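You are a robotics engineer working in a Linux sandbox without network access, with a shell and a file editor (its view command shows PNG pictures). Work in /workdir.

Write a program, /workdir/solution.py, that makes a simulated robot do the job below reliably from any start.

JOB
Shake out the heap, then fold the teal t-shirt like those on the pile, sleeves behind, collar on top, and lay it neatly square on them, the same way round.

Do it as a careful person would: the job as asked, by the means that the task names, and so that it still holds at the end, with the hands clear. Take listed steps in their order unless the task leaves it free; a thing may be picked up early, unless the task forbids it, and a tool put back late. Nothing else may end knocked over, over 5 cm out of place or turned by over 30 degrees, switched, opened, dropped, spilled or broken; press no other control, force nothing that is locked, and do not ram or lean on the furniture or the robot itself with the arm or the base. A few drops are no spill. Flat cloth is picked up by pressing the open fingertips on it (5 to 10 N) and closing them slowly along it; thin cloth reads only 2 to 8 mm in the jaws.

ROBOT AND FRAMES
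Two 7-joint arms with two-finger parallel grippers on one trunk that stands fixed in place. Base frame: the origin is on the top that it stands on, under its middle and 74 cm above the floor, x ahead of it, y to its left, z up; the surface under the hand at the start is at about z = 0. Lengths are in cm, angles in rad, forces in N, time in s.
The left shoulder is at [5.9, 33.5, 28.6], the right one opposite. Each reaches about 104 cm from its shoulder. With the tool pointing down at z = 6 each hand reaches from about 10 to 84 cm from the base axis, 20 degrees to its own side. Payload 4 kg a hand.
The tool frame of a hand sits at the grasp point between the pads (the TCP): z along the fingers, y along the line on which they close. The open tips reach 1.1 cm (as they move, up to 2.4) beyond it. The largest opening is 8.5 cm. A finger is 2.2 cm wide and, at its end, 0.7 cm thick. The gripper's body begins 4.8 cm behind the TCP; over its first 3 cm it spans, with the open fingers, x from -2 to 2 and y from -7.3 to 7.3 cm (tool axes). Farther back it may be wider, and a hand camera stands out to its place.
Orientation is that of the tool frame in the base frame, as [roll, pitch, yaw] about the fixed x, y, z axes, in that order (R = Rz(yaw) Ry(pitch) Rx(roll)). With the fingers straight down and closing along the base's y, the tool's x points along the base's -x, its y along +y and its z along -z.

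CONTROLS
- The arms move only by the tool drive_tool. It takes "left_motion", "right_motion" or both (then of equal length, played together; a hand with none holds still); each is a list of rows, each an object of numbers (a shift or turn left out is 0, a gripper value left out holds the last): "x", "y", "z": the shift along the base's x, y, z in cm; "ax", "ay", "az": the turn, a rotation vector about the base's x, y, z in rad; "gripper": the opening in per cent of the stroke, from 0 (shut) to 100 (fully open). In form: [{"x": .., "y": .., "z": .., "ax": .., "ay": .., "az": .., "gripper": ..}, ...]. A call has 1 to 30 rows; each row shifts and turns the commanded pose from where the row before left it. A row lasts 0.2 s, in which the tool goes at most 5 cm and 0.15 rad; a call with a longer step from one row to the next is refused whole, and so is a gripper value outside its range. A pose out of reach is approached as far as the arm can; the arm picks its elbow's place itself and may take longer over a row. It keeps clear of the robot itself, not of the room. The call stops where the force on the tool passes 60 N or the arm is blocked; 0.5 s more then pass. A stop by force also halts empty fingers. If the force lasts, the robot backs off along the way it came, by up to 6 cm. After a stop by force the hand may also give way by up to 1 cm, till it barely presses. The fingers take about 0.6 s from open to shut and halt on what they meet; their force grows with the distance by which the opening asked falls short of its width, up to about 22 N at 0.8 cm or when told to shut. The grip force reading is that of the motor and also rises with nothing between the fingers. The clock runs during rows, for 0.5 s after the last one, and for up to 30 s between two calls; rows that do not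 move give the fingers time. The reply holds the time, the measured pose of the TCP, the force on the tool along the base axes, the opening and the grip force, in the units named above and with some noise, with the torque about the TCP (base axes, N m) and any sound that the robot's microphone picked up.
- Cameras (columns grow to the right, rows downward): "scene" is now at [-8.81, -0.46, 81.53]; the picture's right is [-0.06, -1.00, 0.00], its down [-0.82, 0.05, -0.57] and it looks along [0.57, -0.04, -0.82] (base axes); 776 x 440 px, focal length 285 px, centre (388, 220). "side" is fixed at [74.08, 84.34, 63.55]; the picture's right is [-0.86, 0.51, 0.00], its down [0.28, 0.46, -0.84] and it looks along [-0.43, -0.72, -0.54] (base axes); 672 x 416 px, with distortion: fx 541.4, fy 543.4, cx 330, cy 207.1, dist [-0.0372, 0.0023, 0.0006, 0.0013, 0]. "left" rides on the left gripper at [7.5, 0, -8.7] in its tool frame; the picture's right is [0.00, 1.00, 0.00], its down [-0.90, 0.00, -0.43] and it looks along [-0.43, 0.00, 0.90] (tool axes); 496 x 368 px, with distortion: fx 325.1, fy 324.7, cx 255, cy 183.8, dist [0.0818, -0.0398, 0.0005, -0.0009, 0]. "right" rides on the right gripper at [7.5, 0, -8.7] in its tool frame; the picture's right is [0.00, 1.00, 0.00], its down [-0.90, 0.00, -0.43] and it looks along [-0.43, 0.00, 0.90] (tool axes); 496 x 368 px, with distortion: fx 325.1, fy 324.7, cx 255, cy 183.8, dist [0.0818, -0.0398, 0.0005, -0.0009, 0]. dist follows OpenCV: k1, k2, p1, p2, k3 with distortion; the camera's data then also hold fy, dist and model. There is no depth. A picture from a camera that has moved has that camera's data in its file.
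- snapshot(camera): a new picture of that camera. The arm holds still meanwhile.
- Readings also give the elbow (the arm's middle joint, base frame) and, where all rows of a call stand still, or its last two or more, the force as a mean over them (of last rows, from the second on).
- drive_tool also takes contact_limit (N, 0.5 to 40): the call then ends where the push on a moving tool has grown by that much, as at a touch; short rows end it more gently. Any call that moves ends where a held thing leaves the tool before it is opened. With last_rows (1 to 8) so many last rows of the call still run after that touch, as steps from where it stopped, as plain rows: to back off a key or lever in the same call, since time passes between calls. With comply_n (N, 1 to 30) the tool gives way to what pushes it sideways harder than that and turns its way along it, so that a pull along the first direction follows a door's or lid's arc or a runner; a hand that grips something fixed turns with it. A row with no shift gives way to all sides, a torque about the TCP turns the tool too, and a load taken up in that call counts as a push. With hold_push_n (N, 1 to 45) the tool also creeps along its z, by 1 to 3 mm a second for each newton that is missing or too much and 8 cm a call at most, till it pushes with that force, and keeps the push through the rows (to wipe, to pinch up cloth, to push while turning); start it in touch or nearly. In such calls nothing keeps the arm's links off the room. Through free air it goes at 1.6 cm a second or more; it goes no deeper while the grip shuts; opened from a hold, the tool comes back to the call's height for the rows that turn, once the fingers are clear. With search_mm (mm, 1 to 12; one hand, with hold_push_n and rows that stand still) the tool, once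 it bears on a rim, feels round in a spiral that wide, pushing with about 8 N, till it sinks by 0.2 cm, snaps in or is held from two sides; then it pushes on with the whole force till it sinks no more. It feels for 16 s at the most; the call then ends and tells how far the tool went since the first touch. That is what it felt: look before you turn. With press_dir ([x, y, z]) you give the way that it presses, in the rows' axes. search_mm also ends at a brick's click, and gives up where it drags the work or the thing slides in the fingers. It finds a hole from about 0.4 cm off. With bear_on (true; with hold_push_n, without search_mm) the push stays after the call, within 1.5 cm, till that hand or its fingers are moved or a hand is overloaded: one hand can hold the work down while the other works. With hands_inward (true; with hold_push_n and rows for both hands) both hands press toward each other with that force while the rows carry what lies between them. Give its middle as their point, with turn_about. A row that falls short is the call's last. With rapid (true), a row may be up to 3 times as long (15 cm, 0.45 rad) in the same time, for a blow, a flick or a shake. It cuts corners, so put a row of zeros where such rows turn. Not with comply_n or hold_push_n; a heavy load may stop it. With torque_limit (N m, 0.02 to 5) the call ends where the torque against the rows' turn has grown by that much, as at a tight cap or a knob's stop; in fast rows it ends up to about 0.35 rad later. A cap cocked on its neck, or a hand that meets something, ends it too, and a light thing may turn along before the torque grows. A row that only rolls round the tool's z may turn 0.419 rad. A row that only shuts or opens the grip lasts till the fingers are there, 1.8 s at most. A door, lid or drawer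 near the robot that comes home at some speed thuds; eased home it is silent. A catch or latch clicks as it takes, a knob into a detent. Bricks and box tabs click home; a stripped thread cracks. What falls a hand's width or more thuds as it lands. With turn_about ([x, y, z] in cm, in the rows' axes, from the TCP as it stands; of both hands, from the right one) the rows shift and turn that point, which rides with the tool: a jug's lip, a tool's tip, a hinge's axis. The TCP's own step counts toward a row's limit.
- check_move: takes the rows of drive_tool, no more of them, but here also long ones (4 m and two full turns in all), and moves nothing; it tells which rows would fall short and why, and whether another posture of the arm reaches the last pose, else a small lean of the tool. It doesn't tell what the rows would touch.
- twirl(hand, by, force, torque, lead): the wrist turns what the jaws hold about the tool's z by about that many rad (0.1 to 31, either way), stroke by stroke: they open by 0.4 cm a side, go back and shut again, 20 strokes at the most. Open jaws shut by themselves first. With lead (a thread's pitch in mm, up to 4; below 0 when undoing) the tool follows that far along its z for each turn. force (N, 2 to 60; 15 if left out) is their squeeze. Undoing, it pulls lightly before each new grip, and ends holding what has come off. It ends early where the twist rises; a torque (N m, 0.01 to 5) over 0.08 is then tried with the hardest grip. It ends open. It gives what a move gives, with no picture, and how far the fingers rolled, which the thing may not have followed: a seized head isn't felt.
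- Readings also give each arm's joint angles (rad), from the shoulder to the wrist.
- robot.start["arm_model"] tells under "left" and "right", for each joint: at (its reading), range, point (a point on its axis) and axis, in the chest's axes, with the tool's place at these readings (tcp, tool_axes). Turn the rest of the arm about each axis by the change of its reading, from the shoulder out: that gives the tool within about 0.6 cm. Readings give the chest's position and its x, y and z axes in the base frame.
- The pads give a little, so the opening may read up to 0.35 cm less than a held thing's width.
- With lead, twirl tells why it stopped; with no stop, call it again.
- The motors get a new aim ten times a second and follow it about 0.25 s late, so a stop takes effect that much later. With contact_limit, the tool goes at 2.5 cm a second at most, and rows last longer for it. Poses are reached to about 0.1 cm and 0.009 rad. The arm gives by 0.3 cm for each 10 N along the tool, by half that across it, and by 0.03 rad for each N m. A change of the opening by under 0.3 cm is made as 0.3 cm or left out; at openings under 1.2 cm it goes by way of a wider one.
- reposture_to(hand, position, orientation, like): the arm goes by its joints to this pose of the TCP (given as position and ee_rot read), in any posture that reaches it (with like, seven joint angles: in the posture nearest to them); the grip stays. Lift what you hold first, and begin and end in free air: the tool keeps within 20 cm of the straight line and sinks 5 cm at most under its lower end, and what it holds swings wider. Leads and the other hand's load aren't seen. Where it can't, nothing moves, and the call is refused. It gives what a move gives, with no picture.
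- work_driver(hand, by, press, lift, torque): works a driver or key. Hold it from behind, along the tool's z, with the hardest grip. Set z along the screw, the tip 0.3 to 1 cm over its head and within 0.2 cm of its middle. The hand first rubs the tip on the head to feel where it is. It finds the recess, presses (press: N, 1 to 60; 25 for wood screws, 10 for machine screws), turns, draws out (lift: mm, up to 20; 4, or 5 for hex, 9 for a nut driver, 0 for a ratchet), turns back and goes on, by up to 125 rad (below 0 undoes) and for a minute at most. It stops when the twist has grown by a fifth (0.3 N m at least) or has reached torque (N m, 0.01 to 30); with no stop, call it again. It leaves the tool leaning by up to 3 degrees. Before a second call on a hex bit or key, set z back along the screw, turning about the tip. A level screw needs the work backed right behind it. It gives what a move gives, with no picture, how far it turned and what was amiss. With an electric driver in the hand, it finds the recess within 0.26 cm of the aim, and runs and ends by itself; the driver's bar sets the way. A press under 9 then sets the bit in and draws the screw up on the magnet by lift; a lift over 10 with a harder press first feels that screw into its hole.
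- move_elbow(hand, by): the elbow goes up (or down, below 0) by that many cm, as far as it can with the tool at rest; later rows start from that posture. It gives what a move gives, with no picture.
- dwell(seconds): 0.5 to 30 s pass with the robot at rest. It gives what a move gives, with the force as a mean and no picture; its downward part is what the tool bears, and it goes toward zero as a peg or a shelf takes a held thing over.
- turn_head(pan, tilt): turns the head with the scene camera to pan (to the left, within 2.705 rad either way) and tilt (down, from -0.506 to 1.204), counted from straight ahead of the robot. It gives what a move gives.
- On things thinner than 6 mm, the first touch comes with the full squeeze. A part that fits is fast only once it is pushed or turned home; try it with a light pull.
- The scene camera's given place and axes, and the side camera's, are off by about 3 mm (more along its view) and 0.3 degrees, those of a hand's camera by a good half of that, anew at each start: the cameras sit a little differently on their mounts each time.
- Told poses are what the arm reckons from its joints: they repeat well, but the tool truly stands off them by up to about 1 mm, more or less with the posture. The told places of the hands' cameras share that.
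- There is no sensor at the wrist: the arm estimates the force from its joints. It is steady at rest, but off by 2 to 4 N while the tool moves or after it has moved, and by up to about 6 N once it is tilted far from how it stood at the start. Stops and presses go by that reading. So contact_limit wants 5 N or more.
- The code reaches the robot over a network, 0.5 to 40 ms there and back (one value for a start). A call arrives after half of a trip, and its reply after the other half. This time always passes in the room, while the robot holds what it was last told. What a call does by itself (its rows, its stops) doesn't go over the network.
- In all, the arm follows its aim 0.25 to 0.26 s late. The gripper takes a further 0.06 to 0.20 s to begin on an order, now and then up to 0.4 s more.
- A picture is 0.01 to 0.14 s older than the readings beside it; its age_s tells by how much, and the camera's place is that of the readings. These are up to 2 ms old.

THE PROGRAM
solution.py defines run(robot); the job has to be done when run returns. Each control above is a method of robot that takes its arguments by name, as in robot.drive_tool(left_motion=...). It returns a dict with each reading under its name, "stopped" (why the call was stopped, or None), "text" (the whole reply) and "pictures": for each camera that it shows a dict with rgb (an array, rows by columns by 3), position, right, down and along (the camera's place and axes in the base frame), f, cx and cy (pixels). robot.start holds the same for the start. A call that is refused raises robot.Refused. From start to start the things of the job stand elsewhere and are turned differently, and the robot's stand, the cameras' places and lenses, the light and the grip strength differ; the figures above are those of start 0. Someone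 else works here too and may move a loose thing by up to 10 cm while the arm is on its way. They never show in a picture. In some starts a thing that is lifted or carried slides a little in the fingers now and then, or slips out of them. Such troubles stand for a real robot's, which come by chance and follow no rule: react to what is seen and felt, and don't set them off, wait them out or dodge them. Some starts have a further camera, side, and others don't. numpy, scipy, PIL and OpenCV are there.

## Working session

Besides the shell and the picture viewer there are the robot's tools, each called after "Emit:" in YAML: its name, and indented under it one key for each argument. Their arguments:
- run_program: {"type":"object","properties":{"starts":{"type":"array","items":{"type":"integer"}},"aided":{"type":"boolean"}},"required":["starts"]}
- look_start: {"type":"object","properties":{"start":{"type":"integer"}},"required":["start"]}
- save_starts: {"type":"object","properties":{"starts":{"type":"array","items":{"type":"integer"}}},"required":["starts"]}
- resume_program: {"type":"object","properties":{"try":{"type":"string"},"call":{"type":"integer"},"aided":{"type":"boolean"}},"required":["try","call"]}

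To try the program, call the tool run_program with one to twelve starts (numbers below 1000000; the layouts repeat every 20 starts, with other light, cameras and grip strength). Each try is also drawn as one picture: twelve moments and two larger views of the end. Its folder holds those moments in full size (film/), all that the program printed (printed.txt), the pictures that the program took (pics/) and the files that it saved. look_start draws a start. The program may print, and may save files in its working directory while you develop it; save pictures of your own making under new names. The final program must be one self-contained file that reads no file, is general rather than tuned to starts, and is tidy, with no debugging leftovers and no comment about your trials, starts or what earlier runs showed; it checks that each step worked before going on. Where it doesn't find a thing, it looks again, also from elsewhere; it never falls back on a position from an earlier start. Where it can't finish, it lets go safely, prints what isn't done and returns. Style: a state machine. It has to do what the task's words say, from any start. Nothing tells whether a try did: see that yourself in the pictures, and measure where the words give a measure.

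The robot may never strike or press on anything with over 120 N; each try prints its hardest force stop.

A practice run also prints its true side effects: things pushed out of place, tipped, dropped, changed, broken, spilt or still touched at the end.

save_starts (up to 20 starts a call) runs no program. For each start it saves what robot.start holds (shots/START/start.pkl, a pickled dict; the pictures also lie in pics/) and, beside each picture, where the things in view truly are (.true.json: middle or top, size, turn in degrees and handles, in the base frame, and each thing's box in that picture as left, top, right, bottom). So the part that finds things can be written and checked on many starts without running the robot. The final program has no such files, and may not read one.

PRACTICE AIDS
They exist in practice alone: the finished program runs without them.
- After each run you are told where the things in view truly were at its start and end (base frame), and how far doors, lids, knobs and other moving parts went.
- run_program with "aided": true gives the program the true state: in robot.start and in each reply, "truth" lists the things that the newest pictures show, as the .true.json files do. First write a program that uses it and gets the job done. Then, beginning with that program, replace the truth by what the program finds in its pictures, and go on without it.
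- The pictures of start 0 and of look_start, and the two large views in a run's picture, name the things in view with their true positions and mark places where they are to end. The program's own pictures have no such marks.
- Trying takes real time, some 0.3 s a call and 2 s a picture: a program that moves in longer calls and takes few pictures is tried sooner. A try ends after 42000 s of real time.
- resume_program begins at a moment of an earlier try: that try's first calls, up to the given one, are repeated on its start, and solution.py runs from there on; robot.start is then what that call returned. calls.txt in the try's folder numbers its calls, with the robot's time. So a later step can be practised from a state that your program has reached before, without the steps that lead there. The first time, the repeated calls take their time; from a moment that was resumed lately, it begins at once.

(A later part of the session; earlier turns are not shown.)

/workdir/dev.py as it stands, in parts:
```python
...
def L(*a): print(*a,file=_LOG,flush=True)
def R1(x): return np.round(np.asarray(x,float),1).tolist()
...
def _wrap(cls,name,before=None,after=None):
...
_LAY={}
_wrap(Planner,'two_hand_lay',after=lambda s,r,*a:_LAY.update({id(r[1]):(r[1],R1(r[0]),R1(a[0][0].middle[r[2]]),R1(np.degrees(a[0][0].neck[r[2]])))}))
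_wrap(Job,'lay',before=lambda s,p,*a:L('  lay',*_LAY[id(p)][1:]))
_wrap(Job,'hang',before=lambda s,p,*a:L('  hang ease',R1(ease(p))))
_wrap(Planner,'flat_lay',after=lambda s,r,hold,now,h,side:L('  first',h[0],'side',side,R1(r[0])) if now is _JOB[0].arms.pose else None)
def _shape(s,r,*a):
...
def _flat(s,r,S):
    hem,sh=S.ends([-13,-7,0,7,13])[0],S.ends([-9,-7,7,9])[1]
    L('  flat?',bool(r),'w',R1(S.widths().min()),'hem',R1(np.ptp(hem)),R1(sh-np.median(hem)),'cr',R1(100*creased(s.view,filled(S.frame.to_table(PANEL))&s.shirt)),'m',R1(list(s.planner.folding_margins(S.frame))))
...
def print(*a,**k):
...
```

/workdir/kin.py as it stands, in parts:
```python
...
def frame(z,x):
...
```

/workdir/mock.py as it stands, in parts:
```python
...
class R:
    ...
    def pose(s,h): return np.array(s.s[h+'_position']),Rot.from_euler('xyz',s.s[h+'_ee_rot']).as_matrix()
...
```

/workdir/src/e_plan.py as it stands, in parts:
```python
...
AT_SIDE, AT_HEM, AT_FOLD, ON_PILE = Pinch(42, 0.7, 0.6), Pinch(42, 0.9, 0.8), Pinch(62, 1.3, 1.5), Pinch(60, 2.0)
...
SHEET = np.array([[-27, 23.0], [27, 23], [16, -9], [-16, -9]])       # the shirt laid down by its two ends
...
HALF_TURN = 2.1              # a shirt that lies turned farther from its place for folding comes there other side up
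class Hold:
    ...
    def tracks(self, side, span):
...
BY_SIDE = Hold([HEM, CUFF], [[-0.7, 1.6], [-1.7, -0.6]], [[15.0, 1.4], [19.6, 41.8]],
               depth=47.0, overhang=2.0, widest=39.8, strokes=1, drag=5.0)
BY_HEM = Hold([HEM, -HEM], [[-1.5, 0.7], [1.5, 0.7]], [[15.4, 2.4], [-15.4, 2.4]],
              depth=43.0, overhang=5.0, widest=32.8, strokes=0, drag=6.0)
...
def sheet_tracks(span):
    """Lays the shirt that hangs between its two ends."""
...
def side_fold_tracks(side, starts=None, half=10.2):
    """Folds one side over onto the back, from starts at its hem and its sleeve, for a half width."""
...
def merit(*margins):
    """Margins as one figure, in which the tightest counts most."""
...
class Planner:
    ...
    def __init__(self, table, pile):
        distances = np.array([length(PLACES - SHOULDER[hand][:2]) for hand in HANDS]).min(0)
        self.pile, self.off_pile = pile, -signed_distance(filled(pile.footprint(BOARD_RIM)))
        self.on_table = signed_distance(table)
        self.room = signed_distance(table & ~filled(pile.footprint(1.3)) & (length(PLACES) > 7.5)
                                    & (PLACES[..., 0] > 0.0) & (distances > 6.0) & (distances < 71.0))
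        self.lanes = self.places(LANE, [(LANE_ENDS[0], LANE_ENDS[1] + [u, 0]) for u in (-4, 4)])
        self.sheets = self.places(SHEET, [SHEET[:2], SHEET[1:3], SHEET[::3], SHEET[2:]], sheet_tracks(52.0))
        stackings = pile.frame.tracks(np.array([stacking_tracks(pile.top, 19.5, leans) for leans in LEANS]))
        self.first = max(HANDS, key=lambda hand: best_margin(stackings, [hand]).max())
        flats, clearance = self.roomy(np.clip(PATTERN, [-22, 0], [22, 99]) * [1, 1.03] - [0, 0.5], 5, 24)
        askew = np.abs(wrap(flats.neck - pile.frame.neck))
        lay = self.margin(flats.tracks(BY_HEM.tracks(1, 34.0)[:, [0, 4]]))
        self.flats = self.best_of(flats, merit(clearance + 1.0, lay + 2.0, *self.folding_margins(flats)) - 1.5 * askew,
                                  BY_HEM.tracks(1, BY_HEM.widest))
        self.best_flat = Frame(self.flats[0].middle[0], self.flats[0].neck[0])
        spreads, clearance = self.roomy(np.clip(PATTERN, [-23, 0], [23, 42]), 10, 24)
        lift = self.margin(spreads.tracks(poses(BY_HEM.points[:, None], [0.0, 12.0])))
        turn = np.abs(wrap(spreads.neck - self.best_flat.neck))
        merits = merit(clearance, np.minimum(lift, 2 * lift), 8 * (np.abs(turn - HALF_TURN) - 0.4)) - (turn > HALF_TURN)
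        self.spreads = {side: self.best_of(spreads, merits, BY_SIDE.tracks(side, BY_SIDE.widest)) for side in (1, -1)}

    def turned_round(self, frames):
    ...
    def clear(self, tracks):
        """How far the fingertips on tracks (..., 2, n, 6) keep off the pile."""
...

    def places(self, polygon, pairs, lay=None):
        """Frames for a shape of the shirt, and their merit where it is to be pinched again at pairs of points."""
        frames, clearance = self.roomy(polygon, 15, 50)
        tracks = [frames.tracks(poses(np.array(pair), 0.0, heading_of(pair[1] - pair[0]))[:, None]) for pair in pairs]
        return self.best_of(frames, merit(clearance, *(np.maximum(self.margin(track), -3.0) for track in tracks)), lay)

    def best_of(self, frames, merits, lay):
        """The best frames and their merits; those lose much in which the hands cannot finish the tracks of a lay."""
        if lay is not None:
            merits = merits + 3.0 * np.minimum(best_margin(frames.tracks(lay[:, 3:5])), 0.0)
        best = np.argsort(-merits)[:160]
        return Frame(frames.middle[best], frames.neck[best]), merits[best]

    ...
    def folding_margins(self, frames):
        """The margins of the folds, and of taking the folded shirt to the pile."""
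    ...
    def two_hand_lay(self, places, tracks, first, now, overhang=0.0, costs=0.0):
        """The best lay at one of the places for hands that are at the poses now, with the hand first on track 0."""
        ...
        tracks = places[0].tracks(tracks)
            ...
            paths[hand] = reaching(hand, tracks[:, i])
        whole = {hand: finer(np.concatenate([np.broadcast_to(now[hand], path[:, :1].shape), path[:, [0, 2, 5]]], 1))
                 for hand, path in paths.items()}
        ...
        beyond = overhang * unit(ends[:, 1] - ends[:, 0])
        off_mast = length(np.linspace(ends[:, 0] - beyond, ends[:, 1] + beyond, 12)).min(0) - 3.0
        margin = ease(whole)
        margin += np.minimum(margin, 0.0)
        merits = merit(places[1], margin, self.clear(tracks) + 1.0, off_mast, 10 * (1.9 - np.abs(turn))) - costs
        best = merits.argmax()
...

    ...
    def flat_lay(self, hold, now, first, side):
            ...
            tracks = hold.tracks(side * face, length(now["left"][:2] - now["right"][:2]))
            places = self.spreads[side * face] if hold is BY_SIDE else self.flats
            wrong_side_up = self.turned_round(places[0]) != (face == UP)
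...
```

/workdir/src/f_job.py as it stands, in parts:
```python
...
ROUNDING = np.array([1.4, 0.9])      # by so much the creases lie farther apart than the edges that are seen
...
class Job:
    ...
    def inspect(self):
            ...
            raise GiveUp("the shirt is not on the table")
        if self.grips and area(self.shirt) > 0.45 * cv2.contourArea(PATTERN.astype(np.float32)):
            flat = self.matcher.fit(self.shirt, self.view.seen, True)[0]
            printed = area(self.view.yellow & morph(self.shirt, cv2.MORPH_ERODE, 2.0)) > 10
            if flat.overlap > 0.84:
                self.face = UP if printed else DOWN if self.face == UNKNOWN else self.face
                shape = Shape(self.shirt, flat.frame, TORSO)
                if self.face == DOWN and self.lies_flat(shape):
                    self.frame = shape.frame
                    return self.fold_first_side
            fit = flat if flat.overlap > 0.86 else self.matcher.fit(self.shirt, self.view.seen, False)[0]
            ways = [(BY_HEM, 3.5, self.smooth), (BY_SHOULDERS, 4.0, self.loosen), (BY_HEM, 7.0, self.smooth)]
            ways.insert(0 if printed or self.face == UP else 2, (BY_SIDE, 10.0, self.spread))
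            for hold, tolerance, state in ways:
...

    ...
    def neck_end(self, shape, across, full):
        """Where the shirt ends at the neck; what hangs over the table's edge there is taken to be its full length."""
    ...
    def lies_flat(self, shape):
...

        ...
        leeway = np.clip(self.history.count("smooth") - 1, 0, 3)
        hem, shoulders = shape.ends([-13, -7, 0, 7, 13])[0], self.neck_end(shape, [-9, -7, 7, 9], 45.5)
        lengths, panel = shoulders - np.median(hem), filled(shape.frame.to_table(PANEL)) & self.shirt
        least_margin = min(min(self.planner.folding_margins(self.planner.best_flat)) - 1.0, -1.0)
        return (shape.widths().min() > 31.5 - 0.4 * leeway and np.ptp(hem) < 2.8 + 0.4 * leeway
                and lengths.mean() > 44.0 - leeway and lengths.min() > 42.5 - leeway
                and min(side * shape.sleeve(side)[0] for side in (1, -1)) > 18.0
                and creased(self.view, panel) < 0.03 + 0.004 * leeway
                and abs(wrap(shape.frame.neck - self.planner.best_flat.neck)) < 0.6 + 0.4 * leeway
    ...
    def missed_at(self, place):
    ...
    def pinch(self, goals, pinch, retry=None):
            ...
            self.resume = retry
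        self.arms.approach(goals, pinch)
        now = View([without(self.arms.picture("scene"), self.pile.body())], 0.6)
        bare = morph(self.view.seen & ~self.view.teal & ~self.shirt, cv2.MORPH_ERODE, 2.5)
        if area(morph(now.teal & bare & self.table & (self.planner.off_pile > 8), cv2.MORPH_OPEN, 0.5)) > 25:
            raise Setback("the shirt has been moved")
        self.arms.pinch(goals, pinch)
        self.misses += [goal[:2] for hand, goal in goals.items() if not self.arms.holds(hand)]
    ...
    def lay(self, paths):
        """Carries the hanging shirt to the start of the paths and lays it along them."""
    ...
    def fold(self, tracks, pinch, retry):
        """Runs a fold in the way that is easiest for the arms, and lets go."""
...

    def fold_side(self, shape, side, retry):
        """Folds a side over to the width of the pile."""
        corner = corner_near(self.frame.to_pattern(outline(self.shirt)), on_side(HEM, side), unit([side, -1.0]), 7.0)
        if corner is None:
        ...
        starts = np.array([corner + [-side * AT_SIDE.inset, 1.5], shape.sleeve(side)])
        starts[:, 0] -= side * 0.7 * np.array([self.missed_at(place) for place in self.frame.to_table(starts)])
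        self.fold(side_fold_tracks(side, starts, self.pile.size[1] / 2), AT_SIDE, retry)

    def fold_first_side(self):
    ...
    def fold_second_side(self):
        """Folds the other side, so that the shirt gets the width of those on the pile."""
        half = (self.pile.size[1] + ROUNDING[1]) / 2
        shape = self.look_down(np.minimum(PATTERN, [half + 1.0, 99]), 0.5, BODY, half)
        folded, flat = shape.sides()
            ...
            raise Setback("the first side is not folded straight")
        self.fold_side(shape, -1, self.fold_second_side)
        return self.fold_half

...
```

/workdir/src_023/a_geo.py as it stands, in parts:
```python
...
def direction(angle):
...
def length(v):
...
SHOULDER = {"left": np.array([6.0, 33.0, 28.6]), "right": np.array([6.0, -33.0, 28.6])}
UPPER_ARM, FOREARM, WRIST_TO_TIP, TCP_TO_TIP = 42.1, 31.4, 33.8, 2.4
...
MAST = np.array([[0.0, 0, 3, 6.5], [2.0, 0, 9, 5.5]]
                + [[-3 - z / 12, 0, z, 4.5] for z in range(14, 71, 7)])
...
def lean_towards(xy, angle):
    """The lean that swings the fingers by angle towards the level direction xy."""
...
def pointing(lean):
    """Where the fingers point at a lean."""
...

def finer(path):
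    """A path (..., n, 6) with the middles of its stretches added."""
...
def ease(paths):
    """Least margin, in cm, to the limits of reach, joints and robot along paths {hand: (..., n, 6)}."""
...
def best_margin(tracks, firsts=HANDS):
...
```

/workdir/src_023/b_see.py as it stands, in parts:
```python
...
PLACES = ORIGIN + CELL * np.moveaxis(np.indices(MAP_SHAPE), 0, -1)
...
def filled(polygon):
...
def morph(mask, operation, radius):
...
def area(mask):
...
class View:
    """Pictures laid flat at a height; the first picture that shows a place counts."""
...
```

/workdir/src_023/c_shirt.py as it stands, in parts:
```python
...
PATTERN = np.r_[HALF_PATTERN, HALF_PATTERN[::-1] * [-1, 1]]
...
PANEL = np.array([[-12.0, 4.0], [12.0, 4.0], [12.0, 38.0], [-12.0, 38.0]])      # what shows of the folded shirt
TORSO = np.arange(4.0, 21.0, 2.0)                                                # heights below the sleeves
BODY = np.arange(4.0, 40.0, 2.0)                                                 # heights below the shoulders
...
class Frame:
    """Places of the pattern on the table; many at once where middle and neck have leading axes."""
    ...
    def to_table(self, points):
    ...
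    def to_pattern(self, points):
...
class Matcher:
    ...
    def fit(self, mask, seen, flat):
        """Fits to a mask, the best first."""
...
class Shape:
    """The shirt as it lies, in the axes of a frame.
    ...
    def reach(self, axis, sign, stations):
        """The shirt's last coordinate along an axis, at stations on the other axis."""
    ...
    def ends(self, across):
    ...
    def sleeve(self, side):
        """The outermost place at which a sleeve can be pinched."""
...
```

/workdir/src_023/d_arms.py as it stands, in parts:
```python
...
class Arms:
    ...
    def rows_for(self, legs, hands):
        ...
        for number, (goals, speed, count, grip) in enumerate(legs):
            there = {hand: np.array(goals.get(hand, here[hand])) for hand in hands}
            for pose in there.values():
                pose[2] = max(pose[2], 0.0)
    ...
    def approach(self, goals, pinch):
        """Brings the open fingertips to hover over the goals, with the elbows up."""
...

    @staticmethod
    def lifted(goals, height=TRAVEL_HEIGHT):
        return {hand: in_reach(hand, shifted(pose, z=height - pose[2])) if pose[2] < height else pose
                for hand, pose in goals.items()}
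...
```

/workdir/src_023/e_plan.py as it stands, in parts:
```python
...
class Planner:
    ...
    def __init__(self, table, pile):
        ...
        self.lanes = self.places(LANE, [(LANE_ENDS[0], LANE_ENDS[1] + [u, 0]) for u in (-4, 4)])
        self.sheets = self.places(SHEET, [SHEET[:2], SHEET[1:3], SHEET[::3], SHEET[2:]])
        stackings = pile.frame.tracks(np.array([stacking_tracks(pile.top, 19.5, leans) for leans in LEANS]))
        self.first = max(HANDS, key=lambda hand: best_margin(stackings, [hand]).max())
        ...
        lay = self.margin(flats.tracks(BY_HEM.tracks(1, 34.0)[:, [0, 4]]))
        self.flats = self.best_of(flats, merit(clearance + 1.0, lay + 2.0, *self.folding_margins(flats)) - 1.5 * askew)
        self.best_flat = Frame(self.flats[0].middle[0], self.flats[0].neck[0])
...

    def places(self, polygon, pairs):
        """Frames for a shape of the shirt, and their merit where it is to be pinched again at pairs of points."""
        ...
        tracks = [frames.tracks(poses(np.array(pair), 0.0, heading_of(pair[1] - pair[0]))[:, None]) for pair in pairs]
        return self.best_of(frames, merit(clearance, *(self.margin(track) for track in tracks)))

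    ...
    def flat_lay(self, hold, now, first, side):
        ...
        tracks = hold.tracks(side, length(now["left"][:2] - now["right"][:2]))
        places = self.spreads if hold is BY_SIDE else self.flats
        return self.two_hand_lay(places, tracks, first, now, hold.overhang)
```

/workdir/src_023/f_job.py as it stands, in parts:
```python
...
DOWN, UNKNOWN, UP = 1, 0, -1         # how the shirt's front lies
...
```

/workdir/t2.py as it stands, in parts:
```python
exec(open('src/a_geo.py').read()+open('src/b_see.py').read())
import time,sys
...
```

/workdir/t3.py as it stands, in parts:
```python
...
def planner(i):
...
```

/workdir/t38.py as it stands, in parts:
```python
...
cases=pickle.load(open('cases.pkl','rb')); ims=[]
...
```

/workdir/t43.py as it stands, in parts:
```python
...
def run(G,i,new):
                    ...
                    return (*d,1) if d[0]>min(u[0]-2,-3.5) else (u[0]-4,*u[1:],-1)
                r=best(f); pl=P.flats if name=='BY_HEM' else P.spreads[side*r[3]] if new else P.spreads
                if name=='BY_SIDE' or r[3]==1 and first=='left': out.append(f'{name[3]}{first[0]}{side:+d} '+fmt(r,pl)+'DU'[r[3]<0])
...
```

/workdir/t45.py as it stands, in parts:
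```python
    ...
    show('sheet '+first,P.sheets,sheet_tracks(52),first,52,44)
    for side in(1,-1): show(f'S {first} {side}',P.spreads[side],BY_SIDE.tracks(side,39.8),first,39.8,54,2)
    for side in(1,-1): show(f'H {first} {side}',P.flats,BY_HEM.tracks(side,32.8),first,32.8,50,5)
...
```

```bash
cd /workdir && cp -r src src_mid && python3 - <<'E'
import re
def sub(f,a,b,n=1):
    s=open(f).read(); assert s.count(a)==n,(f,a,s.count(a)); open(f,'w').write(s.replace(a,b))
sub('src/a_geo.py','''def finer(path):''','''def off_shoulder(hand, pose):
    """The pose, leant across the closing line of the fingers where the wrist would come too near the shoulder."""
    angles = np.outer(np.linspace(0, 0.3, 13), [1, -1]).ravel()
    leans = pose[4:] + lean_towards(direction(pose[3]), angles)
    spans = length(pose[:3] - WRIST_TO_TIP * pointing(leans) - SHOULDER[hand])
    return np.r_[pose[:4], leans[np.minimum(spans, 24.9).argmax()]]


def finer(path):''')
sub('src/d_arms.py','''            there = {hand: np.array(goals.get(hand, here[hand])) for hand in hands}
''','''            there = {hand: off_shoulder(hand, goals[hand]) if hand in goals else here[hand].copy() for hand in hands}
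''')
sub('src/e_plan.py','''        self.sheets = self.places(SHEET, [SHEET[:2], SHEET[1:3], SHEET[::3], SHEET[2:]], sheet_tracks(52.0))
''','''        self.sheets = self.places(SHEET, [SHEET[:2], SHEET[1:3], SHEET[::3], SHEET[2:]])
''')
sub('src/e_plan.py','''merit(clearance + 1.0, lay + 2.0, *self.folding_margins(flats)) - 1.5 * askew,
                                  BY_HEM.tracks(1, BY_HEM.widest))''','''merit(clearance + 1.0, lay + 2.0, *self.folding_margins(flats)) - 1.5 * askew)''')
sub('src/e_plan.py','''        merits = merit(clearance, np.minimum(lift, 2 * lift), 8 * (np.abs(turn - HALF_TURN) - 0.4)) - (turn > HALF_TURN)
        self.spreads = {side: self.best_of(spreads, merits, BY_SIDE.tracks(side, BY_SIDE.widest)) for side in (1, -1)}
''','''        sideways = 8 * (np.abs(turn - HALF_TURN) - 0.4)
        self.spreads = self.best_of(spreads, merit(clearance, np.minimum(lift, 4 * lift), sideways) - (turn > HALF_TURN))
''')
sub('src/e_plan.py','def places(self, polygon, pairs, lay=None):','def places(self, polygon, pairs):')
sub('src/e_plan.py','for track in tracks)), lay)','for track in tracks)))')
sub('src/e_plan.py','''    def best_of(self, frames, merits, lay):
        """The best frames and their merits; those lose much in which the hands cannot finish the tracks of a lay."""
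        if lay is not None:
            merits = merits + 3.0 * np.minimum(best_margin(frames.tracks(lay[:, 3:5])), 0.0)
''','''    @staticmethod
    def best_of(frames, merits):
''')
sub('src/e_plan.py','places = self.spreads[side * face] if hold','places = self.spreads if hold')
sub('src/e_plan.py','''        off_mast = length(np.linspace(ends[:, 0] - beyond, ends[:, 1] + beyond, 12)).min(0) - 3.0
''','''        cloth = np.linspace(ends[:, 0] - beyond, ends[:, 1] + beyond, 12)
        off_robot = np.min([length(cloth - post[:2]) for post in (MAST[0], *SHOULDER.values())], axis=(0, 1)) - 3.0
''')
sub('src/e_plan.py','self.clear(tracks) + 1.0, off_mast,','self.clear(tracks) + 1.0, off_robot,')
sub('t43.py',"P.spreads[side*r[3]] if new else P.spreads","P.spreads")
sub('t45.py',"P.spreads[side]","P.spreads")
E
python3 t45.py 2>&1 | cut -c1-300 | head -13; python3 t43.py 6 2 7 | cut -c1-300
```

```text
[33. 11.] 50.0 [ 2.5 -2.9 -0.3 -0.2 10.8]
sheet left -5.0 [37.  1.] 300 place -4.6 {'rnear': [43.4, 42.9, 19.5, 2.8, -1.1, -0.5, 2.8], 'rmast': [-0.6, -1.3, 2.8, 3.7, 7.9, 9.3, 11.4]}
S left 1 -3.2 [31. 11.] 220 place -3.1 {}
S left -1 -7.2 [25. 17.] 220 place -4.2 {'lout': [-3.3, 1.3, 8.7, 25.6, 30.0, 30.5, 30.1], 'rmast': [-2.3, -4.3, 3.4, 9.9, 14.2, 15.6, 17.3], 'arms': [-1.5, 0.7, 9.0, 23.5, 23.5, 21.5, 19.5]}
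H left 1 -9.7 [23. -1.] 60 place -8.3 {'rnear': [44.0, 43.6, 27.7, 3.9, -0.2, -1.1, 0.8], 'rmast': [13.6, 13.2, 8.8, -2.0, 1.8, 3.3, 4.7], 'arms': [-4.1, -6.3, -0.8, 9.1, 9.8, 8.6, 7.7]}
H left -1 -5.7 [33. 13.] 45 place -5.6 {'lnear': [37.5, 37.2, 8.5, -2.9, -0.8, 1.0, 4.0], 'lmast': [25.7, 26.1, 25.3, 6.9, 1.7, 0.8, 2.4]}
sheet right -5.3 [17. 13.] 150 place -4.9 {'rnear': [28.7, 25.5, 5.2, -1.8, -0.2, 1.5, 4.6], 'rmast': [25.4, 25.4, 21.9, 4.7, -0.7, -0.7, 0.5], 'lnear': [44.8, 44.4, 22.7, 5.0, 0.3, -0.6, 1.5]}
S right 1 -5.6 [27. 21.] 60 place -4.4 {'rmast': [-1.4, -3.5, 6.3, 14.3, 18.4, 19.9, 21.5], 'lout': [-0.7, 3.9, 10.4, 26.2, 30.5, 30.9, 30.4], 'arms': [-0.6, 1.2, 6.9, 23.5, 23.5, 21.5, 19.5]}
S right -1 -2.7 [33. 15.] 50 place -2.2 {'rmast': [25.6, 25.6, 23.8, 2.7, 0.9, 2.2, 5.0], 'lnear': [44.4, 44.0, 30.3, 5.3, 1.5, 0.6, 2.3]}
H right 1 -5.7 [33. 13.] 45 place -5.6 {'lnear': [37.5, 37.2, 8.5, -2.9, -0.8, 1.0, 4.0], 'lmast': [25.7, 26.1, 25.3, 6.9, 1.7, 0.8, 2.4]}
H right -1 -9.7 [23. -1.] 60 place -8.3 {'rnear': [44.0, 43.6, 27.7, 3.9, -0.2, -1.1, 0.8], 'rmast': [13.6, 13.2, 8.8, -2.0, 1.8, 3.3, 4.7], 'arms': [-4.1, -6.3, -0.8, 9.1, 9.8, 8.6, 7.7]}
(27, 7, 320) -3.3 [27.  7.] 320 place 0.0 {'lnear': [38.4, 36.3, 8.1, -2.3, 0.6, 2.3, 5.1], 'lout': [10.9, 13.2, -1.4, 3.5, 7.4, 8.8, 9.4], 'lmast': [25.4, 25.5, 25.5, 3.9, -1.4, -1.2, -0.1]}
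(31, 11, 220) -0.4 [31. 11.] 220 place 0.0 {}
6 old 7s flat [35 11] 45 | sheet -5.1 [17 13]150 | Sl+1 -4.5 [27  7]320D | Sl-1 -8.5 [27  7]320U | Sr+1 -6.5 [33 15] 50U | Sr-1 -2.5 [33 15] 50D | Hl-1 -5.3 [35 11] 45D
6 new 6s flat [33 11] 50 | sheet -5.0 [37  1]300 | Sl+1 -7.2 [25 17]220U | Sl-1 -3.2 [31 11]220U | Sr+1 -5.6 [27 21] 60D | Sr-1 -2.7 [33 15] 50D | Hl+1 -9.7 [23 -1] 60D | Hl-1 -5.7 [33 13] 45D
2 old 8s flat [37 -1] 135 | sheet  0.2 [33 13]135 | Sl+1  0.6 [39  1]210D | Sl-1  1.0 [37  3]210D | Sr+1 -3.5 [41  5]130U | Sr-1  0.5 [41  5]130D | Hl+1 -1.7 [41  3]135D
2 new 8s flat [37 -1] 135 | sheet  0.2 [33 13]135 | Sl+1  0.6 [39  1]210D | Sl-1  0.8 [37  3]210D | Sr+1 -3.5 [41  5]130U | Sr-1  0.5 [41  5]130D | Hl+1 -1.7 [41  3]135D
7 old 7s flat [37 -3] 135 | sheet -0.2 [33 13]135 | Sl+1  0.5 [39  1]210D | Sl-1  0.7 [39  1]210D | Sr+1 -4.0 [41  5]130U | Sr-1 -0.0 [41  5]130D | Hl+1 -2.0 [39 -1]135D
7 new 7s flat [37 -3] 135 | sheet -0.2 [33 13]135 | Sl+1  0.5 [39  1]210D | Sl-1  0.6 [39  1]210D | Sr+1 -4.0 [41  5]130U | Sr-1 -0.0 [41  5]130D | Hl+1 -2.0 [39 -1]135D
```

```bash
cd /workdir && python3 - <<'E'
def sub(f,a,b,n=1):
    s=open(f).read(); assert s.count(a)==n,(f,a,s.count(a)); open(f,'w').write(s.replace(a,b))
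sub('src/e_plan.py','path[:, [0, 2, 5]]], 1))','path[:, [0, 1, 2, 5]]], 1))')
sub('src/e_plan.py','''        margin += np.minimum(margin, 0.0)
''','''        margin += np.minimum(margin, 0.0) + 2 * np.minimum(margin + 2.0, 0.0)
''')
E
python3 t43.py 6 2 7 0 13 | cut -c1-300
```

```text
6 old 5s flat [35 11] 45 | sheet -5.1 [17 13]150 | Sl+1 -4.5 [27  7]320D | Sl-1 -8.5 [27  7]320U | Sr+1 -6.5 [33 15] 50U | Sr-1 -2.5 [33 15] 50D | Hl-1 -5.3 [35 11] 45D
6 new 4s flat [33 11] 50 | sheet -5.2 [17 13]150 | Sl+1 -7.2 [31 11]220D | Sl-1 -3.2 [31 11]220U | Sr+1 -6.7 [33 15] 50U | Sr-1 -2.7 [33 15] 50D | Hl-1 -5.7 [33 13] 45D
2 old 6s flat [37 -1] 135 | sheet  0.2 [33 13]135 | Sl+1  0.6 [39  1]210D | Sl-1  1.0 [37  3]210D | Sr+1 -3.5 [41  5]130U | Sr-1  0.5 [41  5]130D | Hl+1 -1.7 [41  3]135D
2 new 6s flat [37 -1] 135 | sheet  0.2 [33 13]135 | Sl+1  0.6 [39  1]210D | Sl-1  0.6 [39  1]210D | Sr+1 -3.5 [41  5]130U | Sr-1  0.5 [41  5]130D | Hl+1 -1.7 [41  3]135D
7 old 6s flat [37 -3] 135 | sheet -0.2 [33 13]135 | Sl+1  0.5 [39  1]210D | Sl-1  0.7 [39  1]210D | Sr+1 -4.0 [41  5]130U | Sr-1 -0.0 [41  5]130D | Hl+1 -2.0 [39 -1]135D
7 new 6s flat [37 -3] 135 | sheet -0.2 [33 13]135 | Sl+1  0.5 [39  1]210D | Sl-1  0.6 [39  1]210D | Sr+1 -4.0 [41  5]130U | Sr-1 -0.0 [41  5]130D | Hl+1 -2.0 [39 -1]135D
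0 old 7s flat [39  1] 135 | sheet  0.2 [33 13]135 | Sl+1  0.6 [39  1]210D | Sl-1  1.1 [37  3]210D | Sr+1 -3.2 [39  5]130U | Sr-1  0.8 [39  5]130D | Hl+1 -1.2 [41  3]130D
0 new 7s flat [39  1] 135 | sheet  0.2 [33 13]135 | Sl+1  0.7 [39  1]210D | Sl-1  0.6 [39  1]210D | Sr+1 -3.2 [39  5]130U | Sr-1  0.8 [39  5]130D | Hl+1 -1.2 [39  1]135D
13 old 7s flat [35 -5] 135 | sheet -0.8 [37 17]120 | Sl+1 -0.7 [39 -1]210D | Sl-1 -0.3 [39 -1]210D | Sr+1 -4.5 [33 -5]140U | Sr-1 -0.5 [33 -5]140D | Hl+1 -2.4 [37 -3]130D
13 new 6s flat [35 -5] 135 | sheet -0.8 [37 17]120 | Sl+1 -0.6 [39 -1]210D | Sl-1 -0.3 [39 -1]210D | Sr+1 -4.5 [33 -5]140U | Sr-1 -0.5 [33 -5]140D | Hl+1 -2.4 [37 -3]130D
```

```bash
cd /workdir && cat > t46.py <<'E'
from t38 import *
np.set_printoptions(precision=1,suppress=True,linewidth=190,floatmode='fixed')
def raw(mask,frame):
    S=Shape.__new__(Shape); S.mask,S.frame=mask,frame; S.points=frame.to_pattern(PLACES[mask]); return S
R=[];Q=[]
for k,c in cases.items():
    if k[:3] in('015',): continue
    E=k[:3]=='023'
    F=Shape(c['fold_first_side'][0],Frame(*c['frame']),TORSO).frame
    A,B=(raw(c[t][0],F) for t in('fold_first_side','fold_second_side'))
    R.append([*A.sleeve(1),B.reach(0,1,[28,32,36]).mean()-(10.2+0.7*E)])
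    S2=Shape(c['fold_second_side'][0],F,BODY,10.65); C=raw(c['fold_half'][0],S2.frame)
    Q.append([*np.abs(S2.sleeve(-1)),-C.reach(0,-1,[28,32,36]).mean()-(10.2+1.4*E),C.reach(0,1,[28,32,36]).mean()-10.65,E])
R=np.array(R);Q=np.array(Q)
print(R[np.argsort(R[:,0])].T); print(Q[np.argsort(Q[:,0])].T)
for X in(R,Q): print(np.round(np.corrcoef(X.T)[2],2), X[:,2].mean().round(2),X[:,2].std().round(2))
E
python3 t46.py
```

```text
[[18.4 18.5 18.9 19.3 19.5 19.7 19.7 20.0 20.2 20.3 20.4 20.6 20.9 21.0 21.3 21.8 21.9 22.0 22.0 22.6 23.0 23.1 23.1 23.4 23.5 23.5 24.8 25.0 25.1 25.3 26.4]
 [34.3 36.3 35.8 30.8 35.7 36.5 36.9 37.1 33.8 35.3 36.3 37.7 37.4 38.1 33.6 35.6 36.4 36.1 34.1 35.8 36.4 35.7 36.1 35.7 35.9 35.9 34.9 35.2 34.3 35.4 33.0]
 [ 1.7  0.3  1.3  0.6  0.3 -0.0 -0.2  0.3  0.3  0.9  0.0 -0.1  0.4 -0.2  0.3  0.4 -0.3  0.7  1.0  0.5 -0.0  0.5  0.1 -0.5 -0.5  0.0  0.2  0.1  0.8 -0.0 -0.0]]
[[17.5 17.8 18.2 18.5 18.9 19.8 20.2 20.3 20.5 20.8 20.9 21.0 21.2 21.3 21.9 22.1 22.1 22.3 22.7 23.2 23.4 23.6 24.3 24.3 24.4 24.4 25.0 25.1 25.3 25.6 26.0]
 [35.9 36.1 36.5 35.7 35.9 35.5 36.9 34.3 35.5 35.5 35.0 35.9 33.2 35.0 35.7 35.4 35.4 32.9 35.5 36.1 35.2 34.1 34.1 35.8 35.2 34.0 34.9 33.8 35.5 35.8 35.5]
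 [ 0.2  0.9  0.3  0.5  1.1 -0.2  0.6  0.4 -1.1 -0.2 -0.7 -0.7 -0.4  0.4 -0.3 -1.0  0.3 -0.2  0.9 -0.0 -0.8 -1.9 -0.2  0.5  0.7  0.0  0.4 -1.0  0.3 -1.1  0.7]
 [-0.9 -0.0 -0.3 -0.1  0.1 -1.2 -0.5 -0.1  0.5 -0.6  0.3 -0.0  0.3  0.0  0.0  0.1 -1.6 -0.2 -0.3 -0.9 -0.5  0.3 -0.1 -0.2 -1.1 -0.9 -1.0 -0.0 -0.1 -0.2 -0.8]
 [ 0.0  0.0  0.0  0.0  0.0  0.0  0.0  0.0  1.0  0.0  0.0  1.0  0.0  0.0  0.0  0.0  0.0  1.0  0.0  1.0  1.0  1.0  1.0  0.0  0.0  0.0  1.0  1.0  1.0  1.0  0.0]]
[-0.3 -0.4  1.0] 0.28 0.49
[-0.2  0.3  1.0 -0.4 -0.6] -0.06 0.71
```

```bash
cd /workdir && python3 - <<'E'
def sub(f,a,b,n=1):
    s=open(f).read(); assert s.count(a)==n,(f,a,s.count(a)); open(f,'w').write(s.replace(a,b))
F='src/f_job.py'
sub(F,'''        if self.grips and area(self.shirt) > 0.45 * cv2.contourArea(PATTERN.astype(np.float32)):
            flat = self.matcher.fit(self.shirt, self.view.seen, True)[0]
            printed = area(self.view.yellow & morph(self.shirt, cv2.MORPH_ERODE, 2.0)) > 10
            if flat.overlap > 0.84:
                self.face = UP if printed else DOWN if self.face == UNKNOWN else self.face
                shape = Shape(self.shirt, flat.frame, TORSO)
''','''        if self.grips and area(self.shirt) > 0.45 * cv2.contourArea(PATTERN.astype(np.float32)):
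            flat = self.matcher.fit(self.shirt, self.view.seen, True)[0]
            printed = area(self.view.yellow & morph(self.shirt, cv2.MORPH_ERODE, 2.0)) > 10
            wrong_side_up = printed or self.face == UP
            if flat.overlap > 0.84:
                self.face = UP if printed else DOWN if self.face == UNKNOWN else self.face
                wrong_side_up = (self.face == UP) != self.planner.turned_round(flat.frame)
                shape = Shape(self.shirt, flat.frame, TORSO)
''')
sub(F,"ways.insert(0 if printed or self.face == UP else 2,","ways.insert(0 if wrong_side_up else 2,")
sub(F,'''        hem, shoulders = shape.ends([-13, -7, 0, 7, 13])[0], self.neck_end(shape, [-9, -7, 7, 9], 45.5)
        lengths, panel = shoulders - np.median(hem), filled(shape.frame.to_table(PANEL)) & self.shirt
''','''        hem, shoulders = shape.ends([-13, -7, 0, 7, 13])[0], self.neck_end(shape, [-11, -9, -7, 7, 9, 11], 45.5)
        lengths, panel = shoulders[1:-1] - np.median(hem), filled(shape.frame.to_table(PANEL)) & self.shirt
''')
sub(F,'''                and min(side * shape.sleeve(side)[0] for side in (1, -1)) > 18.0
''','''                and abs(shoulders[:3].mean() - shoulders[3:].mean()) < 2.5 + 0.4 * leeway
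                and min(side * shape.sleeve(side)[0] for side in (1, -1)) > 18.0
''')
sub(F,'''        self.arms.approach(goals, pinch)
        now = View(''','''        try:
            self.arms.approach(goals, pinch)
        except Setback:
            self.misses += [goal[:2] for goal in goals.values()]
            raise
        now = View(''')
sub(F,'''    def fold_side(self, shape, side, retry):
        """Folds a side over to the width of the pile."""
''','''    def fold_side(self, shape, side, retry, wider=0.0):
        """Folds a side over to the width of the pile, or by so much wider at the shoulder.

        A sleeve that has slid into itself comes out as it is pulled, and is taken farther for that."""
''')
sub(F,'''        starts[:, 0] -= side * 0.7 * np.array([self.missed_at(place) for place in self.frame.to_table(starts)])
        self.fold(side_fold_tracks(side, starts, self.pile.size[1] / 2), AT_SIDE, retry)
''','''        half = self.pile.size[1] / 2 + np.array([0.0, wider - np.clip(0.6 * (20.3 - side * starts[1, 0]), 0.0, 0.9)])
        starts[:, 0] -= side * 0.7 * np.array([self.missed_at(place) for place in self.frame.to_table(starts)])
        self.fold(side_fold_tracks(side, starts, half), AT_SIDE, retry)
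''')
sub(F,'''        """Folds the other side, so that the shirt gets the width of those on the pile."""
        half = (self.pile.size[1] + ROUNDING[1]) / 2
''','''        """Folds the other side, so that the shirt gets the width of those on the pile, with its collar in the middle."""
        half, collar = (self.pile.size[1] + ROUNDING[1]) / 2, self.frame.to_table([0.0, 35.0])
''')
sub(F,'''        self.fold_side(shape, -1, self.fold_second_side)
''','''        self.fold_side(shape, -1, self.fold_second_side, -0.65 * np.clip(self.frame.to_pattern(collar)[0], -2.0, 2.0))
''')
D='dev.py'
sub(D,"L('  first',h[0],'side',side,R1(r[0])) if","L('  first',h[0],'side',side,R1(r[0][0]),'face',r[1]) if")
sub(D,"_wrap(Job,'lay',before=lambda s,p,*a:L('  lay',*_LAY[id(p)][1:]))","_wrap(Job,'lay',before=lambda s,p,*a:L('  lay',*_LAY[id(p)][1:],'ease',R1(ease(p))))")
sub(D,"S.ends([-9,-7,7,9])[1]","S.ends([-11,-9,-7,7,9,11])[1]")
E
./mk.sh dev.py && sed -n 60,140p mock.py
```

```text
                if e>0.02: print('IK short',s.n,h,p.round(1),round(e,2),q.round(2))
                s.s[h+'_position']=p.tolist(); s.s[h+'_ee_rot']=Rot.from_matrix(Rm).as_euler('xyz').tolist(); s.s[h+'_joint angles']=q.tolist(); s.s[h+'_elbow']=s.arm[h].fk(q)[2][3].tolist()
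                if 'gripper' in r:
                    assert 0<=r['gripper']<=100
                    if r['gripper']==0 and h not in s.c.held and s.s[h+'_grip_width']>0:
                        l=(s.c.x-(p+2.4*Rm[:,2]))@Rm; idx=np.where((np.abs(l[:,0])<1.6)&(np.abs(l[:,1])<2.2)&(np.abs(l[:,2])<2.5))[0]
                        s.s[h+'_grip_width']=0.4 if len(idx) else 0
                        if len(idx):
                            d=s.c.x[idx]-s.c.x.mean(0); far=l[idx,1]*np.sign(l[:,1].mean()); off=np.c_[l[idx,0],np.zeros(len(idx)),-(far.max()-far)*0.8-0.3]; s.c.held[h]=(idx,off)
                    elif r['gripper']>0: s.c.held.pop(h,None); s.s[h+'_grip_width']=r['gripper']*.085
            s.c.step(t0,s.tips(),s.floor); s.s['clock']+=.2
            if contact_limit and len(s.c.held)==2:
                a,b=[v[0] for v in s.c.held.values()]
                if (np.linalg.norm(s.c.x[a][:,None]-s.c.x[b],axis=2)-s.c.D[np.ix_(a,b)]).max()>1: s.s['stopped']='contact'; break
        for i in range(2): s.c.step(s.tips(),s.tips(),s.floor)
        s.s['clock']+=.5; s.n+=1; return dict(s.s)
    def snapshot(s,camera):
        c=dict(s.cams[camera]); s.n+=1; s.k=getattr(s,'k',0)+1
        if FLAT and s.k==5: s.c=Cloth(np.zeros(3),0,FLAT)
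        if camera in('left','right'):
            p,Rm=s.pose(camera); c.update(position=p+Rm@[7.5,0,-8.7],right=Rm@[0,1,0],down=Rm@[-.902,0,-.432],along=Rm@[-.432,0,.902])
        im=np.zeros_like(c['rgb']); im[:]=(150,60,50)
        def poly(P,col):
            u,v=vis.project(dict(c,dist=None) if len(P)>30 else c,P)
            if u.min()>-9e3: cv2.fillPoly(im,[(np.c_[u,v]*16).astype(np.int32)],col,shift=4)
        T=np.concatenate([np.linspace(a,b,10) for a,b in zip(s.table,np.roll(s.table,-1,0))]); T[:,0]=np.maximum(T[:,0],-20); T=np.c_[T,np.zeros(len(T))]
        u,v=vis.project(dict(c,dist=None),T); k=u>-9e3; cv2.fillConvexPoly(im,cv2.convexHull(np.c_[u,v][k].astype(np.int32)),(140,160,158))
        box=np.array([[1,1],[1,-1],[-1,-1],[-1,1.]]); W=lambda q,z:np.c_[s.pc+q@s.ax,np.full(len(q),z)]
        poly(W(box*[14.2,11.5],.8),(200,155,100))
        for z in np.arange(1,5,.5): poly(W(box*[12.2,10.7],z),(30,120,128))
        a=np.linspace(0,6.28,20); poly(W(np.c_[np.cos(a),np.sin(a)]*4-[3.4,0],4.6),(225,200,40))
        X=s.c.x[s.c.t]; U=s.c.uv[s.c.t]; nrm=np.cross(X[:,1]-X[:,0],X[:,2]-X[:,0]); sg=np.sign(np.cross(np.c_[U[:,1]-U[:,0],np.zeros(len(U))],np.c_[U[:,2]-U[:,0],np.zeros(len(U))])[:,2])
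        front=(nrm*(c['position']-X[:,0])).sum(1)*sg<0; u,v=vis.project(c,X); ord_=np.argsort(X[:,:,2].mean(1).round(0)+1e-4*s.c.order[s.c.t].mean(1))
        for k in ord_:
            if u[k].min()>-9e3: cv2.fillConvexPoly(im,(np.c_[u[k],v[k]]*16).astype(np.int32),(225,200,40) if front[k] and np.linalg.norm(U[k].mean(0)-[0,30])<4 else ((35,135,140) if front[k] else (28,115,122)),shift=4)
        if camera in('left','right'): im[235:,:135]=20; im[235:,375:]=20
        c['rgb']=im; vis.save(f'pics/{s.n:03d}_{camera}.png',im); a={}; a['pictures']={camera:c}
        K=lambda p:s.c.x[np.argmin(np.linalg.norm(s.c.uv-p,axis=1))].round(1).tolist()
        a['truth']=[dict(name='teal t-shirt',own_corners=[K(p) for p in([17,0],[-17,0],[27.5,33],[-27.5,33])],neck=K([0,44]),lies_open=0,top_z=0)]; return a
    def turn_head(s,pan,tilt):
        c=dict(s.cams['scene']); f=np.array([np.cos(pan),np.sin(pan),0]); z=np.array([0,0,1.])
        c.update(position=np.array([-9.1,0,81.2]),right=np.cross(f,z),along=f*np.cos(tilt)-z*np.sin(tilt),down=-f*np.sin(tilt)-z*np.cos(tilt)); s.cams=dict(s.cams,scene=c); s.n+=1; return dict(s.s)
    def reposture_to(s,hand,position,orientation,like):
        q,e=s.arm[hand].ik(np.array(position),Rot.from_euler('xyz',orientation).as_matrix(),np.array(like)); print('reposture',hand,q.round(2),round(e,3))
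        s.s[hand+'_position']=list(position); s.s[hand+'_ee_rot']=list(orientation); s.s[hand+'_joint angles']=q.tolist(); s.s[hand+'_elbow']=s.arm[hand].fk(q)[2][3].tolist(); s.s['clock']+=2; s.n+=1; return dict(s.s)
    def move_elbow(s,hand,by): print('move_elbow',hand); s.n+=1; return dict(s.s)
    def dwell(s,seconds): return dict(s.s)
if __name__=='__main__':
    d=f'/workdir/runs/mock_{sys.argv[1]}_{sys.argv[2]}'; os.system(f'rm -rf {d}; mkdir -p {d}/pics'); os.chdir(d)
    runpy.run_path('/workdir/solution.py',init_globals=dict(PRE=[np.zeros(2)]*2 if FLAT else []))['run'](R(int(sys.argv[1]),int(sys.argv[2])))
```

```bash
cd /workdir && (timeout 560 python3 mock.py 6 1 > m1.err 2>&1 & timeout 560 python3 mock.py 2 1 > m2.err 2>&1; wait); for d in runs/mock_6_1 runs/mock_2_1; do grep -E "STATE|lay|END|GIVE|Trace|Error|flat\?|first|: " $d/log.txt | grep -v -E "inspect$|^  [0-9]" | cut -c1-170 | head -60; echo; done; sort m1.err | cut -c1-60 | uniq -c | sort -rn | head; wc -l m1.err m2.err
```

```text
STATE survey
STATE shake
STATE stretch
  lay -4.7 [35.0, -1.0] 300.0 ease -1.1
STATE shake
STATE stretch
  lay -4.7 [35.0, 1.0] 300.0 ease -1.0
STATE spread
  first l side 1 -19.4 face 1
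  lay -19.4 [31.0, 13.0] 310.0 ease -42.6
  flat? False w 20.9 hem 10.0 [38.6, 39.1, 39.5, 34.4, 34.1, 33.7] cr 0.7 m [-1.2, -8.7, -8.8, 1.2, 1.5]
STATE loosen
  first r side 1 -5.5 face 1
  lay -5.5 [33.0, 13.0] 50.0 ease 1.2
  flat? False w 32.2 hem 1.9 [44.0, 44.6, 44.9, 44.6, 45.1, 44.3] cr 0.0 m [0.5, -5.2, 1.0, -1.9, 12.0]
STATE smooth
  first r side 1 -5.6 face 1
  lay -5.6 [33.0, 13.0] 50.0 ease -0.6
  flat? False w 33.7 hem 0.4 [43.7, 44.5, 45.3, 45.1, 44.5, 43.8] cr 0.0 m [2.3, -4.3, 0.6, -2.8, 11.6]
STATE loosen
  first r side 1 -5.5 face 1
  lay -5.5 [33.0, 13.0] 50.0 ease 1.2
  flat? True w 33.1 hem 0.3 [43.5, 44.2, 44.9, 45.2, 44.6, 43.7] cr 0.0 m [2.7, -3.0, 0.4, -2.2, 11.1]
STATE fold_first_side
STATE fold_second_side
STATE fold_half
STATE stack
STATE check_stack
GIVEUP the shirt is not on the table

STATE survey
STATE shake
STATE stretch
  lay 0.1 [33.0, 13.0] 135.0 ease 5.3
STATE shake
STATE stretch
  lay 0.1 [33.0, 13.0] 135.0 ease 5.0
STATE shake
STATE stretch
  lay 0.1 [33.0, 13.0] 135.0 ease 5.2
STATE shake
STATE stretch
  lay 0.1 [33.0, 13.0] 135.0 ease 5.2
STATE shake
STATE stretch
  lay 0.1 [33.0, 13.0] 135.0 ease 5.3
STATE spread
  first r side -1 0.8 face 1
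  lay 0.8 [33.0, -3.0] 140.0 ease 2.9
STATE loosen
  first l side 1 -2.3 face 1
  lay -2.3 [37.0, -3.0] 135.0 ease 1.7
  flat? False w 30.6 hem 2.9 [43.3, 44.0, 44.9, 44.1, 44.3, 43.9] cr 0.0 m [7.6, 1.9, 2.0, 1.2, 10.4]
STATE smooth
  first l side 1 -1.8 face 1
  lay -1.8 [41.0, 1.0] 135.0 ease 3.0
STATE spread
  first r side -1 0.3 face 1
  lay 0.3 [33.0, -3.0] 140.0 ease 0.7
  flat? False w 25.5 hem 7.0 [38.9, 39.5, 40.0, 42.7, 43.3, 43.3] cr 0.0 m [4.5, -3.1, 1.5, 1.2, 10.2]
STATE loosen
  first l side 1 -2.1 face 1
  lay -2.1 [37.0, -3.0] 135.0 ease 2.3
  flat? False w 33.9 hem 0.2 [42.1, 42.1, 42.1, 42.2, 42.3, 42.3] cr 0.0 m [5.4, 4.2, 2.0, 1.2, 11.2]
STATE smooth
  first l side 1 -1.8 face 1
  lay -1.8 [41.0, 1.0] 135.0 ease 3.8
  flat? True w 33.8 hem 0.2 [43.8, 44.7, 45.4, 45.5, 44.6, 41.7] cr 0.0 m [5.5, 3.7, 1.2, 1.3, 11.1]
STATE fold_first_side
STATE fold_second_side
STATE fold_half
STATE stack
STATE check_stack
GIVEUP the shirt is not on the table

0 m1.err
0 m2.err
0 total
```

```bash
cd /workdir && grep -n -A32 "STATE spread" runs/mock_6_1/log.txt | grep -v snap | cut -c1-200 | head -30; grep -n -B12 "STATE spread" runs/mock_6_1/log.txt | cut -c1-200 | tail -8; grep -A3 "STATE check_stack" runs/mock_2_1/log.txt | head -0; grep -E "pile|matches" runs/mock_2_1/log.txt | cut -c1-150
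```

```text
104:STATE spread
105-  hang ease 1.1
106-  98 30s clk 95.3 drive 12 ['rapid'] l[31.1, 34.2, 3.1] w3.74 F[0.0, 0.1, 0.0] q3=-0.0 q7=1.0 r[55.0, 13.3, 3.1] w3.74 F[-0.1, 0.0, 0.0] q3=-0.0 q7=1.3 
108-  100 31s clk 99.0 drive 16 ['hold_p', 'press_'] l[31.1, 34.2, 2.8] w0.4 F[0.0, 0.1, 0.0] q3=-0.0 q7=1.0 r[55.0, 13.3, 2.8] w0.4 F[-0.1, 0.0, 0.0] q3=0.0 q7=1.3 
109-  101 33s clk 102.5 drive 15 ['rapid'] l[43.4, 18.1, 56.6] w0.4 F[0.0, 0.1, 0.0] q3=-0.0 q7=1.2 r[43.4, -18.1, 56.6] w0.4 F[-0.1, 0.0, 0.0] q3=0.1 q7=-1.9 
110-  104 33s clk 103.2 drive 5 ['contac'] l[43.4, 18.5, 56.6] w0.4 F[0.0, 0.1, 0.0] q3=-0.0 q7=1.2 r[43.4, -18.5, 56.6] w0.4 F[-0.1, 0.0, 0.0] q3=0.0 q7=-1.9 contact
111-  105 34s clk 104.7 drive 5 ['rapid'] l[43.4, 17.5, 56.6] w0.4 F[0.0, 0.1, 0.0] q3=0.0 q7=1.2 r[43.4, -17.5, 56.6] w0.4 F[-0.1, 0.0, 0.0] q3=0.0 q7=-2.0 
113-  first l side 1 -19.4 face 1
114-  lay -19.4 [31.0, 13.0] 310.0 ease -42.6
115-  109 35s clk 107.4 drive 11 [] l[50.1, 45.8, 54.3] w0.4 F[0.0, 0.1, 0.0] q3=0.0 q7=1.3 r[68.2, 16.0, 53.3] w0.4 F[-0.1, 0.0, 0.0] q3=-0.0 q7=-1.7 
116-  112 37s clk 111.5 drive 18 [] l[7.7, 16.7, 3.3] w0.4 F[0.0, 0.1, 0.0] q3=-0.1 q7=-0.2 r[26.4, -11.4, 3.4] w0.4 F[-0.1, 0.0, 0.0] q3=0.0 q7=-1.8 
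117-  115 38s clk 114.2 drive 11 [] l[10.9, 11.4, 18.9] w8.5 F[0.0, 0.1, 0.0] q3=0.1 q7=-0.4 r[27.4, -10.5, 18.9] w8.5 F[-0.1, 0.0, 0.0] q3=0.0 q7=-1.8 
120-  118 38s clk 115.1 drive 2 ['rapid'] l[13.1, 11.3, 28.9] w8.5 F[0.0, 0.1, 0.0] q3=0.1 q7=-0.3 r[29.6, -10.6, 28.9] w8.5 F[-0.1, 0.0, 0.0] q3=0.0 q7=-1.7 
123-STATE inspect
124-  121 38s clk 116.8 drive 6 ['rapid'] l[42.0, 44.0, 30.4] w8.5 F[0.0, 0.1, 0.0] q3=0.3 q7=0.4 r[42.0, -44.0, 30.4] w8.5 F[-0.1, 0.0, 0.0] q3=0.1 q7=0.3 
126-  emblem off None
129-  shirt area 1406 long 52.6
130-  fits ['c2.48 o0.86 e13', 'c4.28 o0.79 e45'] [32.2, 13.4] -36.3
131-  flat? False w 20.9 hem 10.0 [38.6, 39.1, 39.5, 34.4, 34.1, 33.7] cr 0.7 m [-1.2, -8.7, -8.8, 1.2, 1.5]
132-  fits ['c0.99 o0.93 e7', 'c1.01 o0.92 e7', 'c1.23 o0.91 e9', 'c1.51 o0.90 e11'] [31.7, 14.5] -36.1
133-STATE loosen
134-  hang ease 3.7
135-  125 40s clk 119.9 drive 13 ['rapid'] l[53.6, 17.7, 3.1] w3.74 F[0.0, 0.1, 0.0] q3=-0.0 q7=1.9 r[36.5, -8.1, 3.1] w3.74 F[-0.1, 0.0, 0.0] q3=-0.0 q7=0.2 
97-  95 snap right [[28.5, 36.4, 0.3], [2.9, 23.2, 0.3], [55.6, 13.7, 1.9], [14.1, -10.7, 0.3]] neck [26.9, 9.9, 0.3] open 0 top 0
98-  emblem off None
99-  96 snap scene [[28.5, 36.4, 0.3], [2.9, 23.2, 0.3], [55.6, 13.7, 1.9], [14.1, -10.7, 0.3]] neck [26.9, 9.9, 0.3] open 0 top 0
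100-  97 snap scene [[28.5, 36.4, 0.3], [2.9, 23.2, 0.3], [55.6, 13.7, 1.9], [14.1, -10.7, 0.3]] neck [26.9, 9.9, 0.3] open 0 top 0
101-  shirt area 1154 long 54.2
102-  fits ['c6.16 o0.71 e14', 'c6.24 o0.70 e49'] [24.2, 15.2] -69.5
103-  fits ['c0.88 o0.90 e4', 'c2.66 o0.80 e16', 'c2.94 o0.79 e35', 'c2.94 o0.79 e33'] [29.0, 9.7] -59.9
104:STATE spread
  pile [29.0, 41.4] collar -33.5 [24.9, 21.9] top 4.5 emblem [-3.3, -0.3]
  pile [29.1, 42.1] collar -34.5 [25.6, 24.2] top 4.7 emblem [-2.3, -0.1]
```

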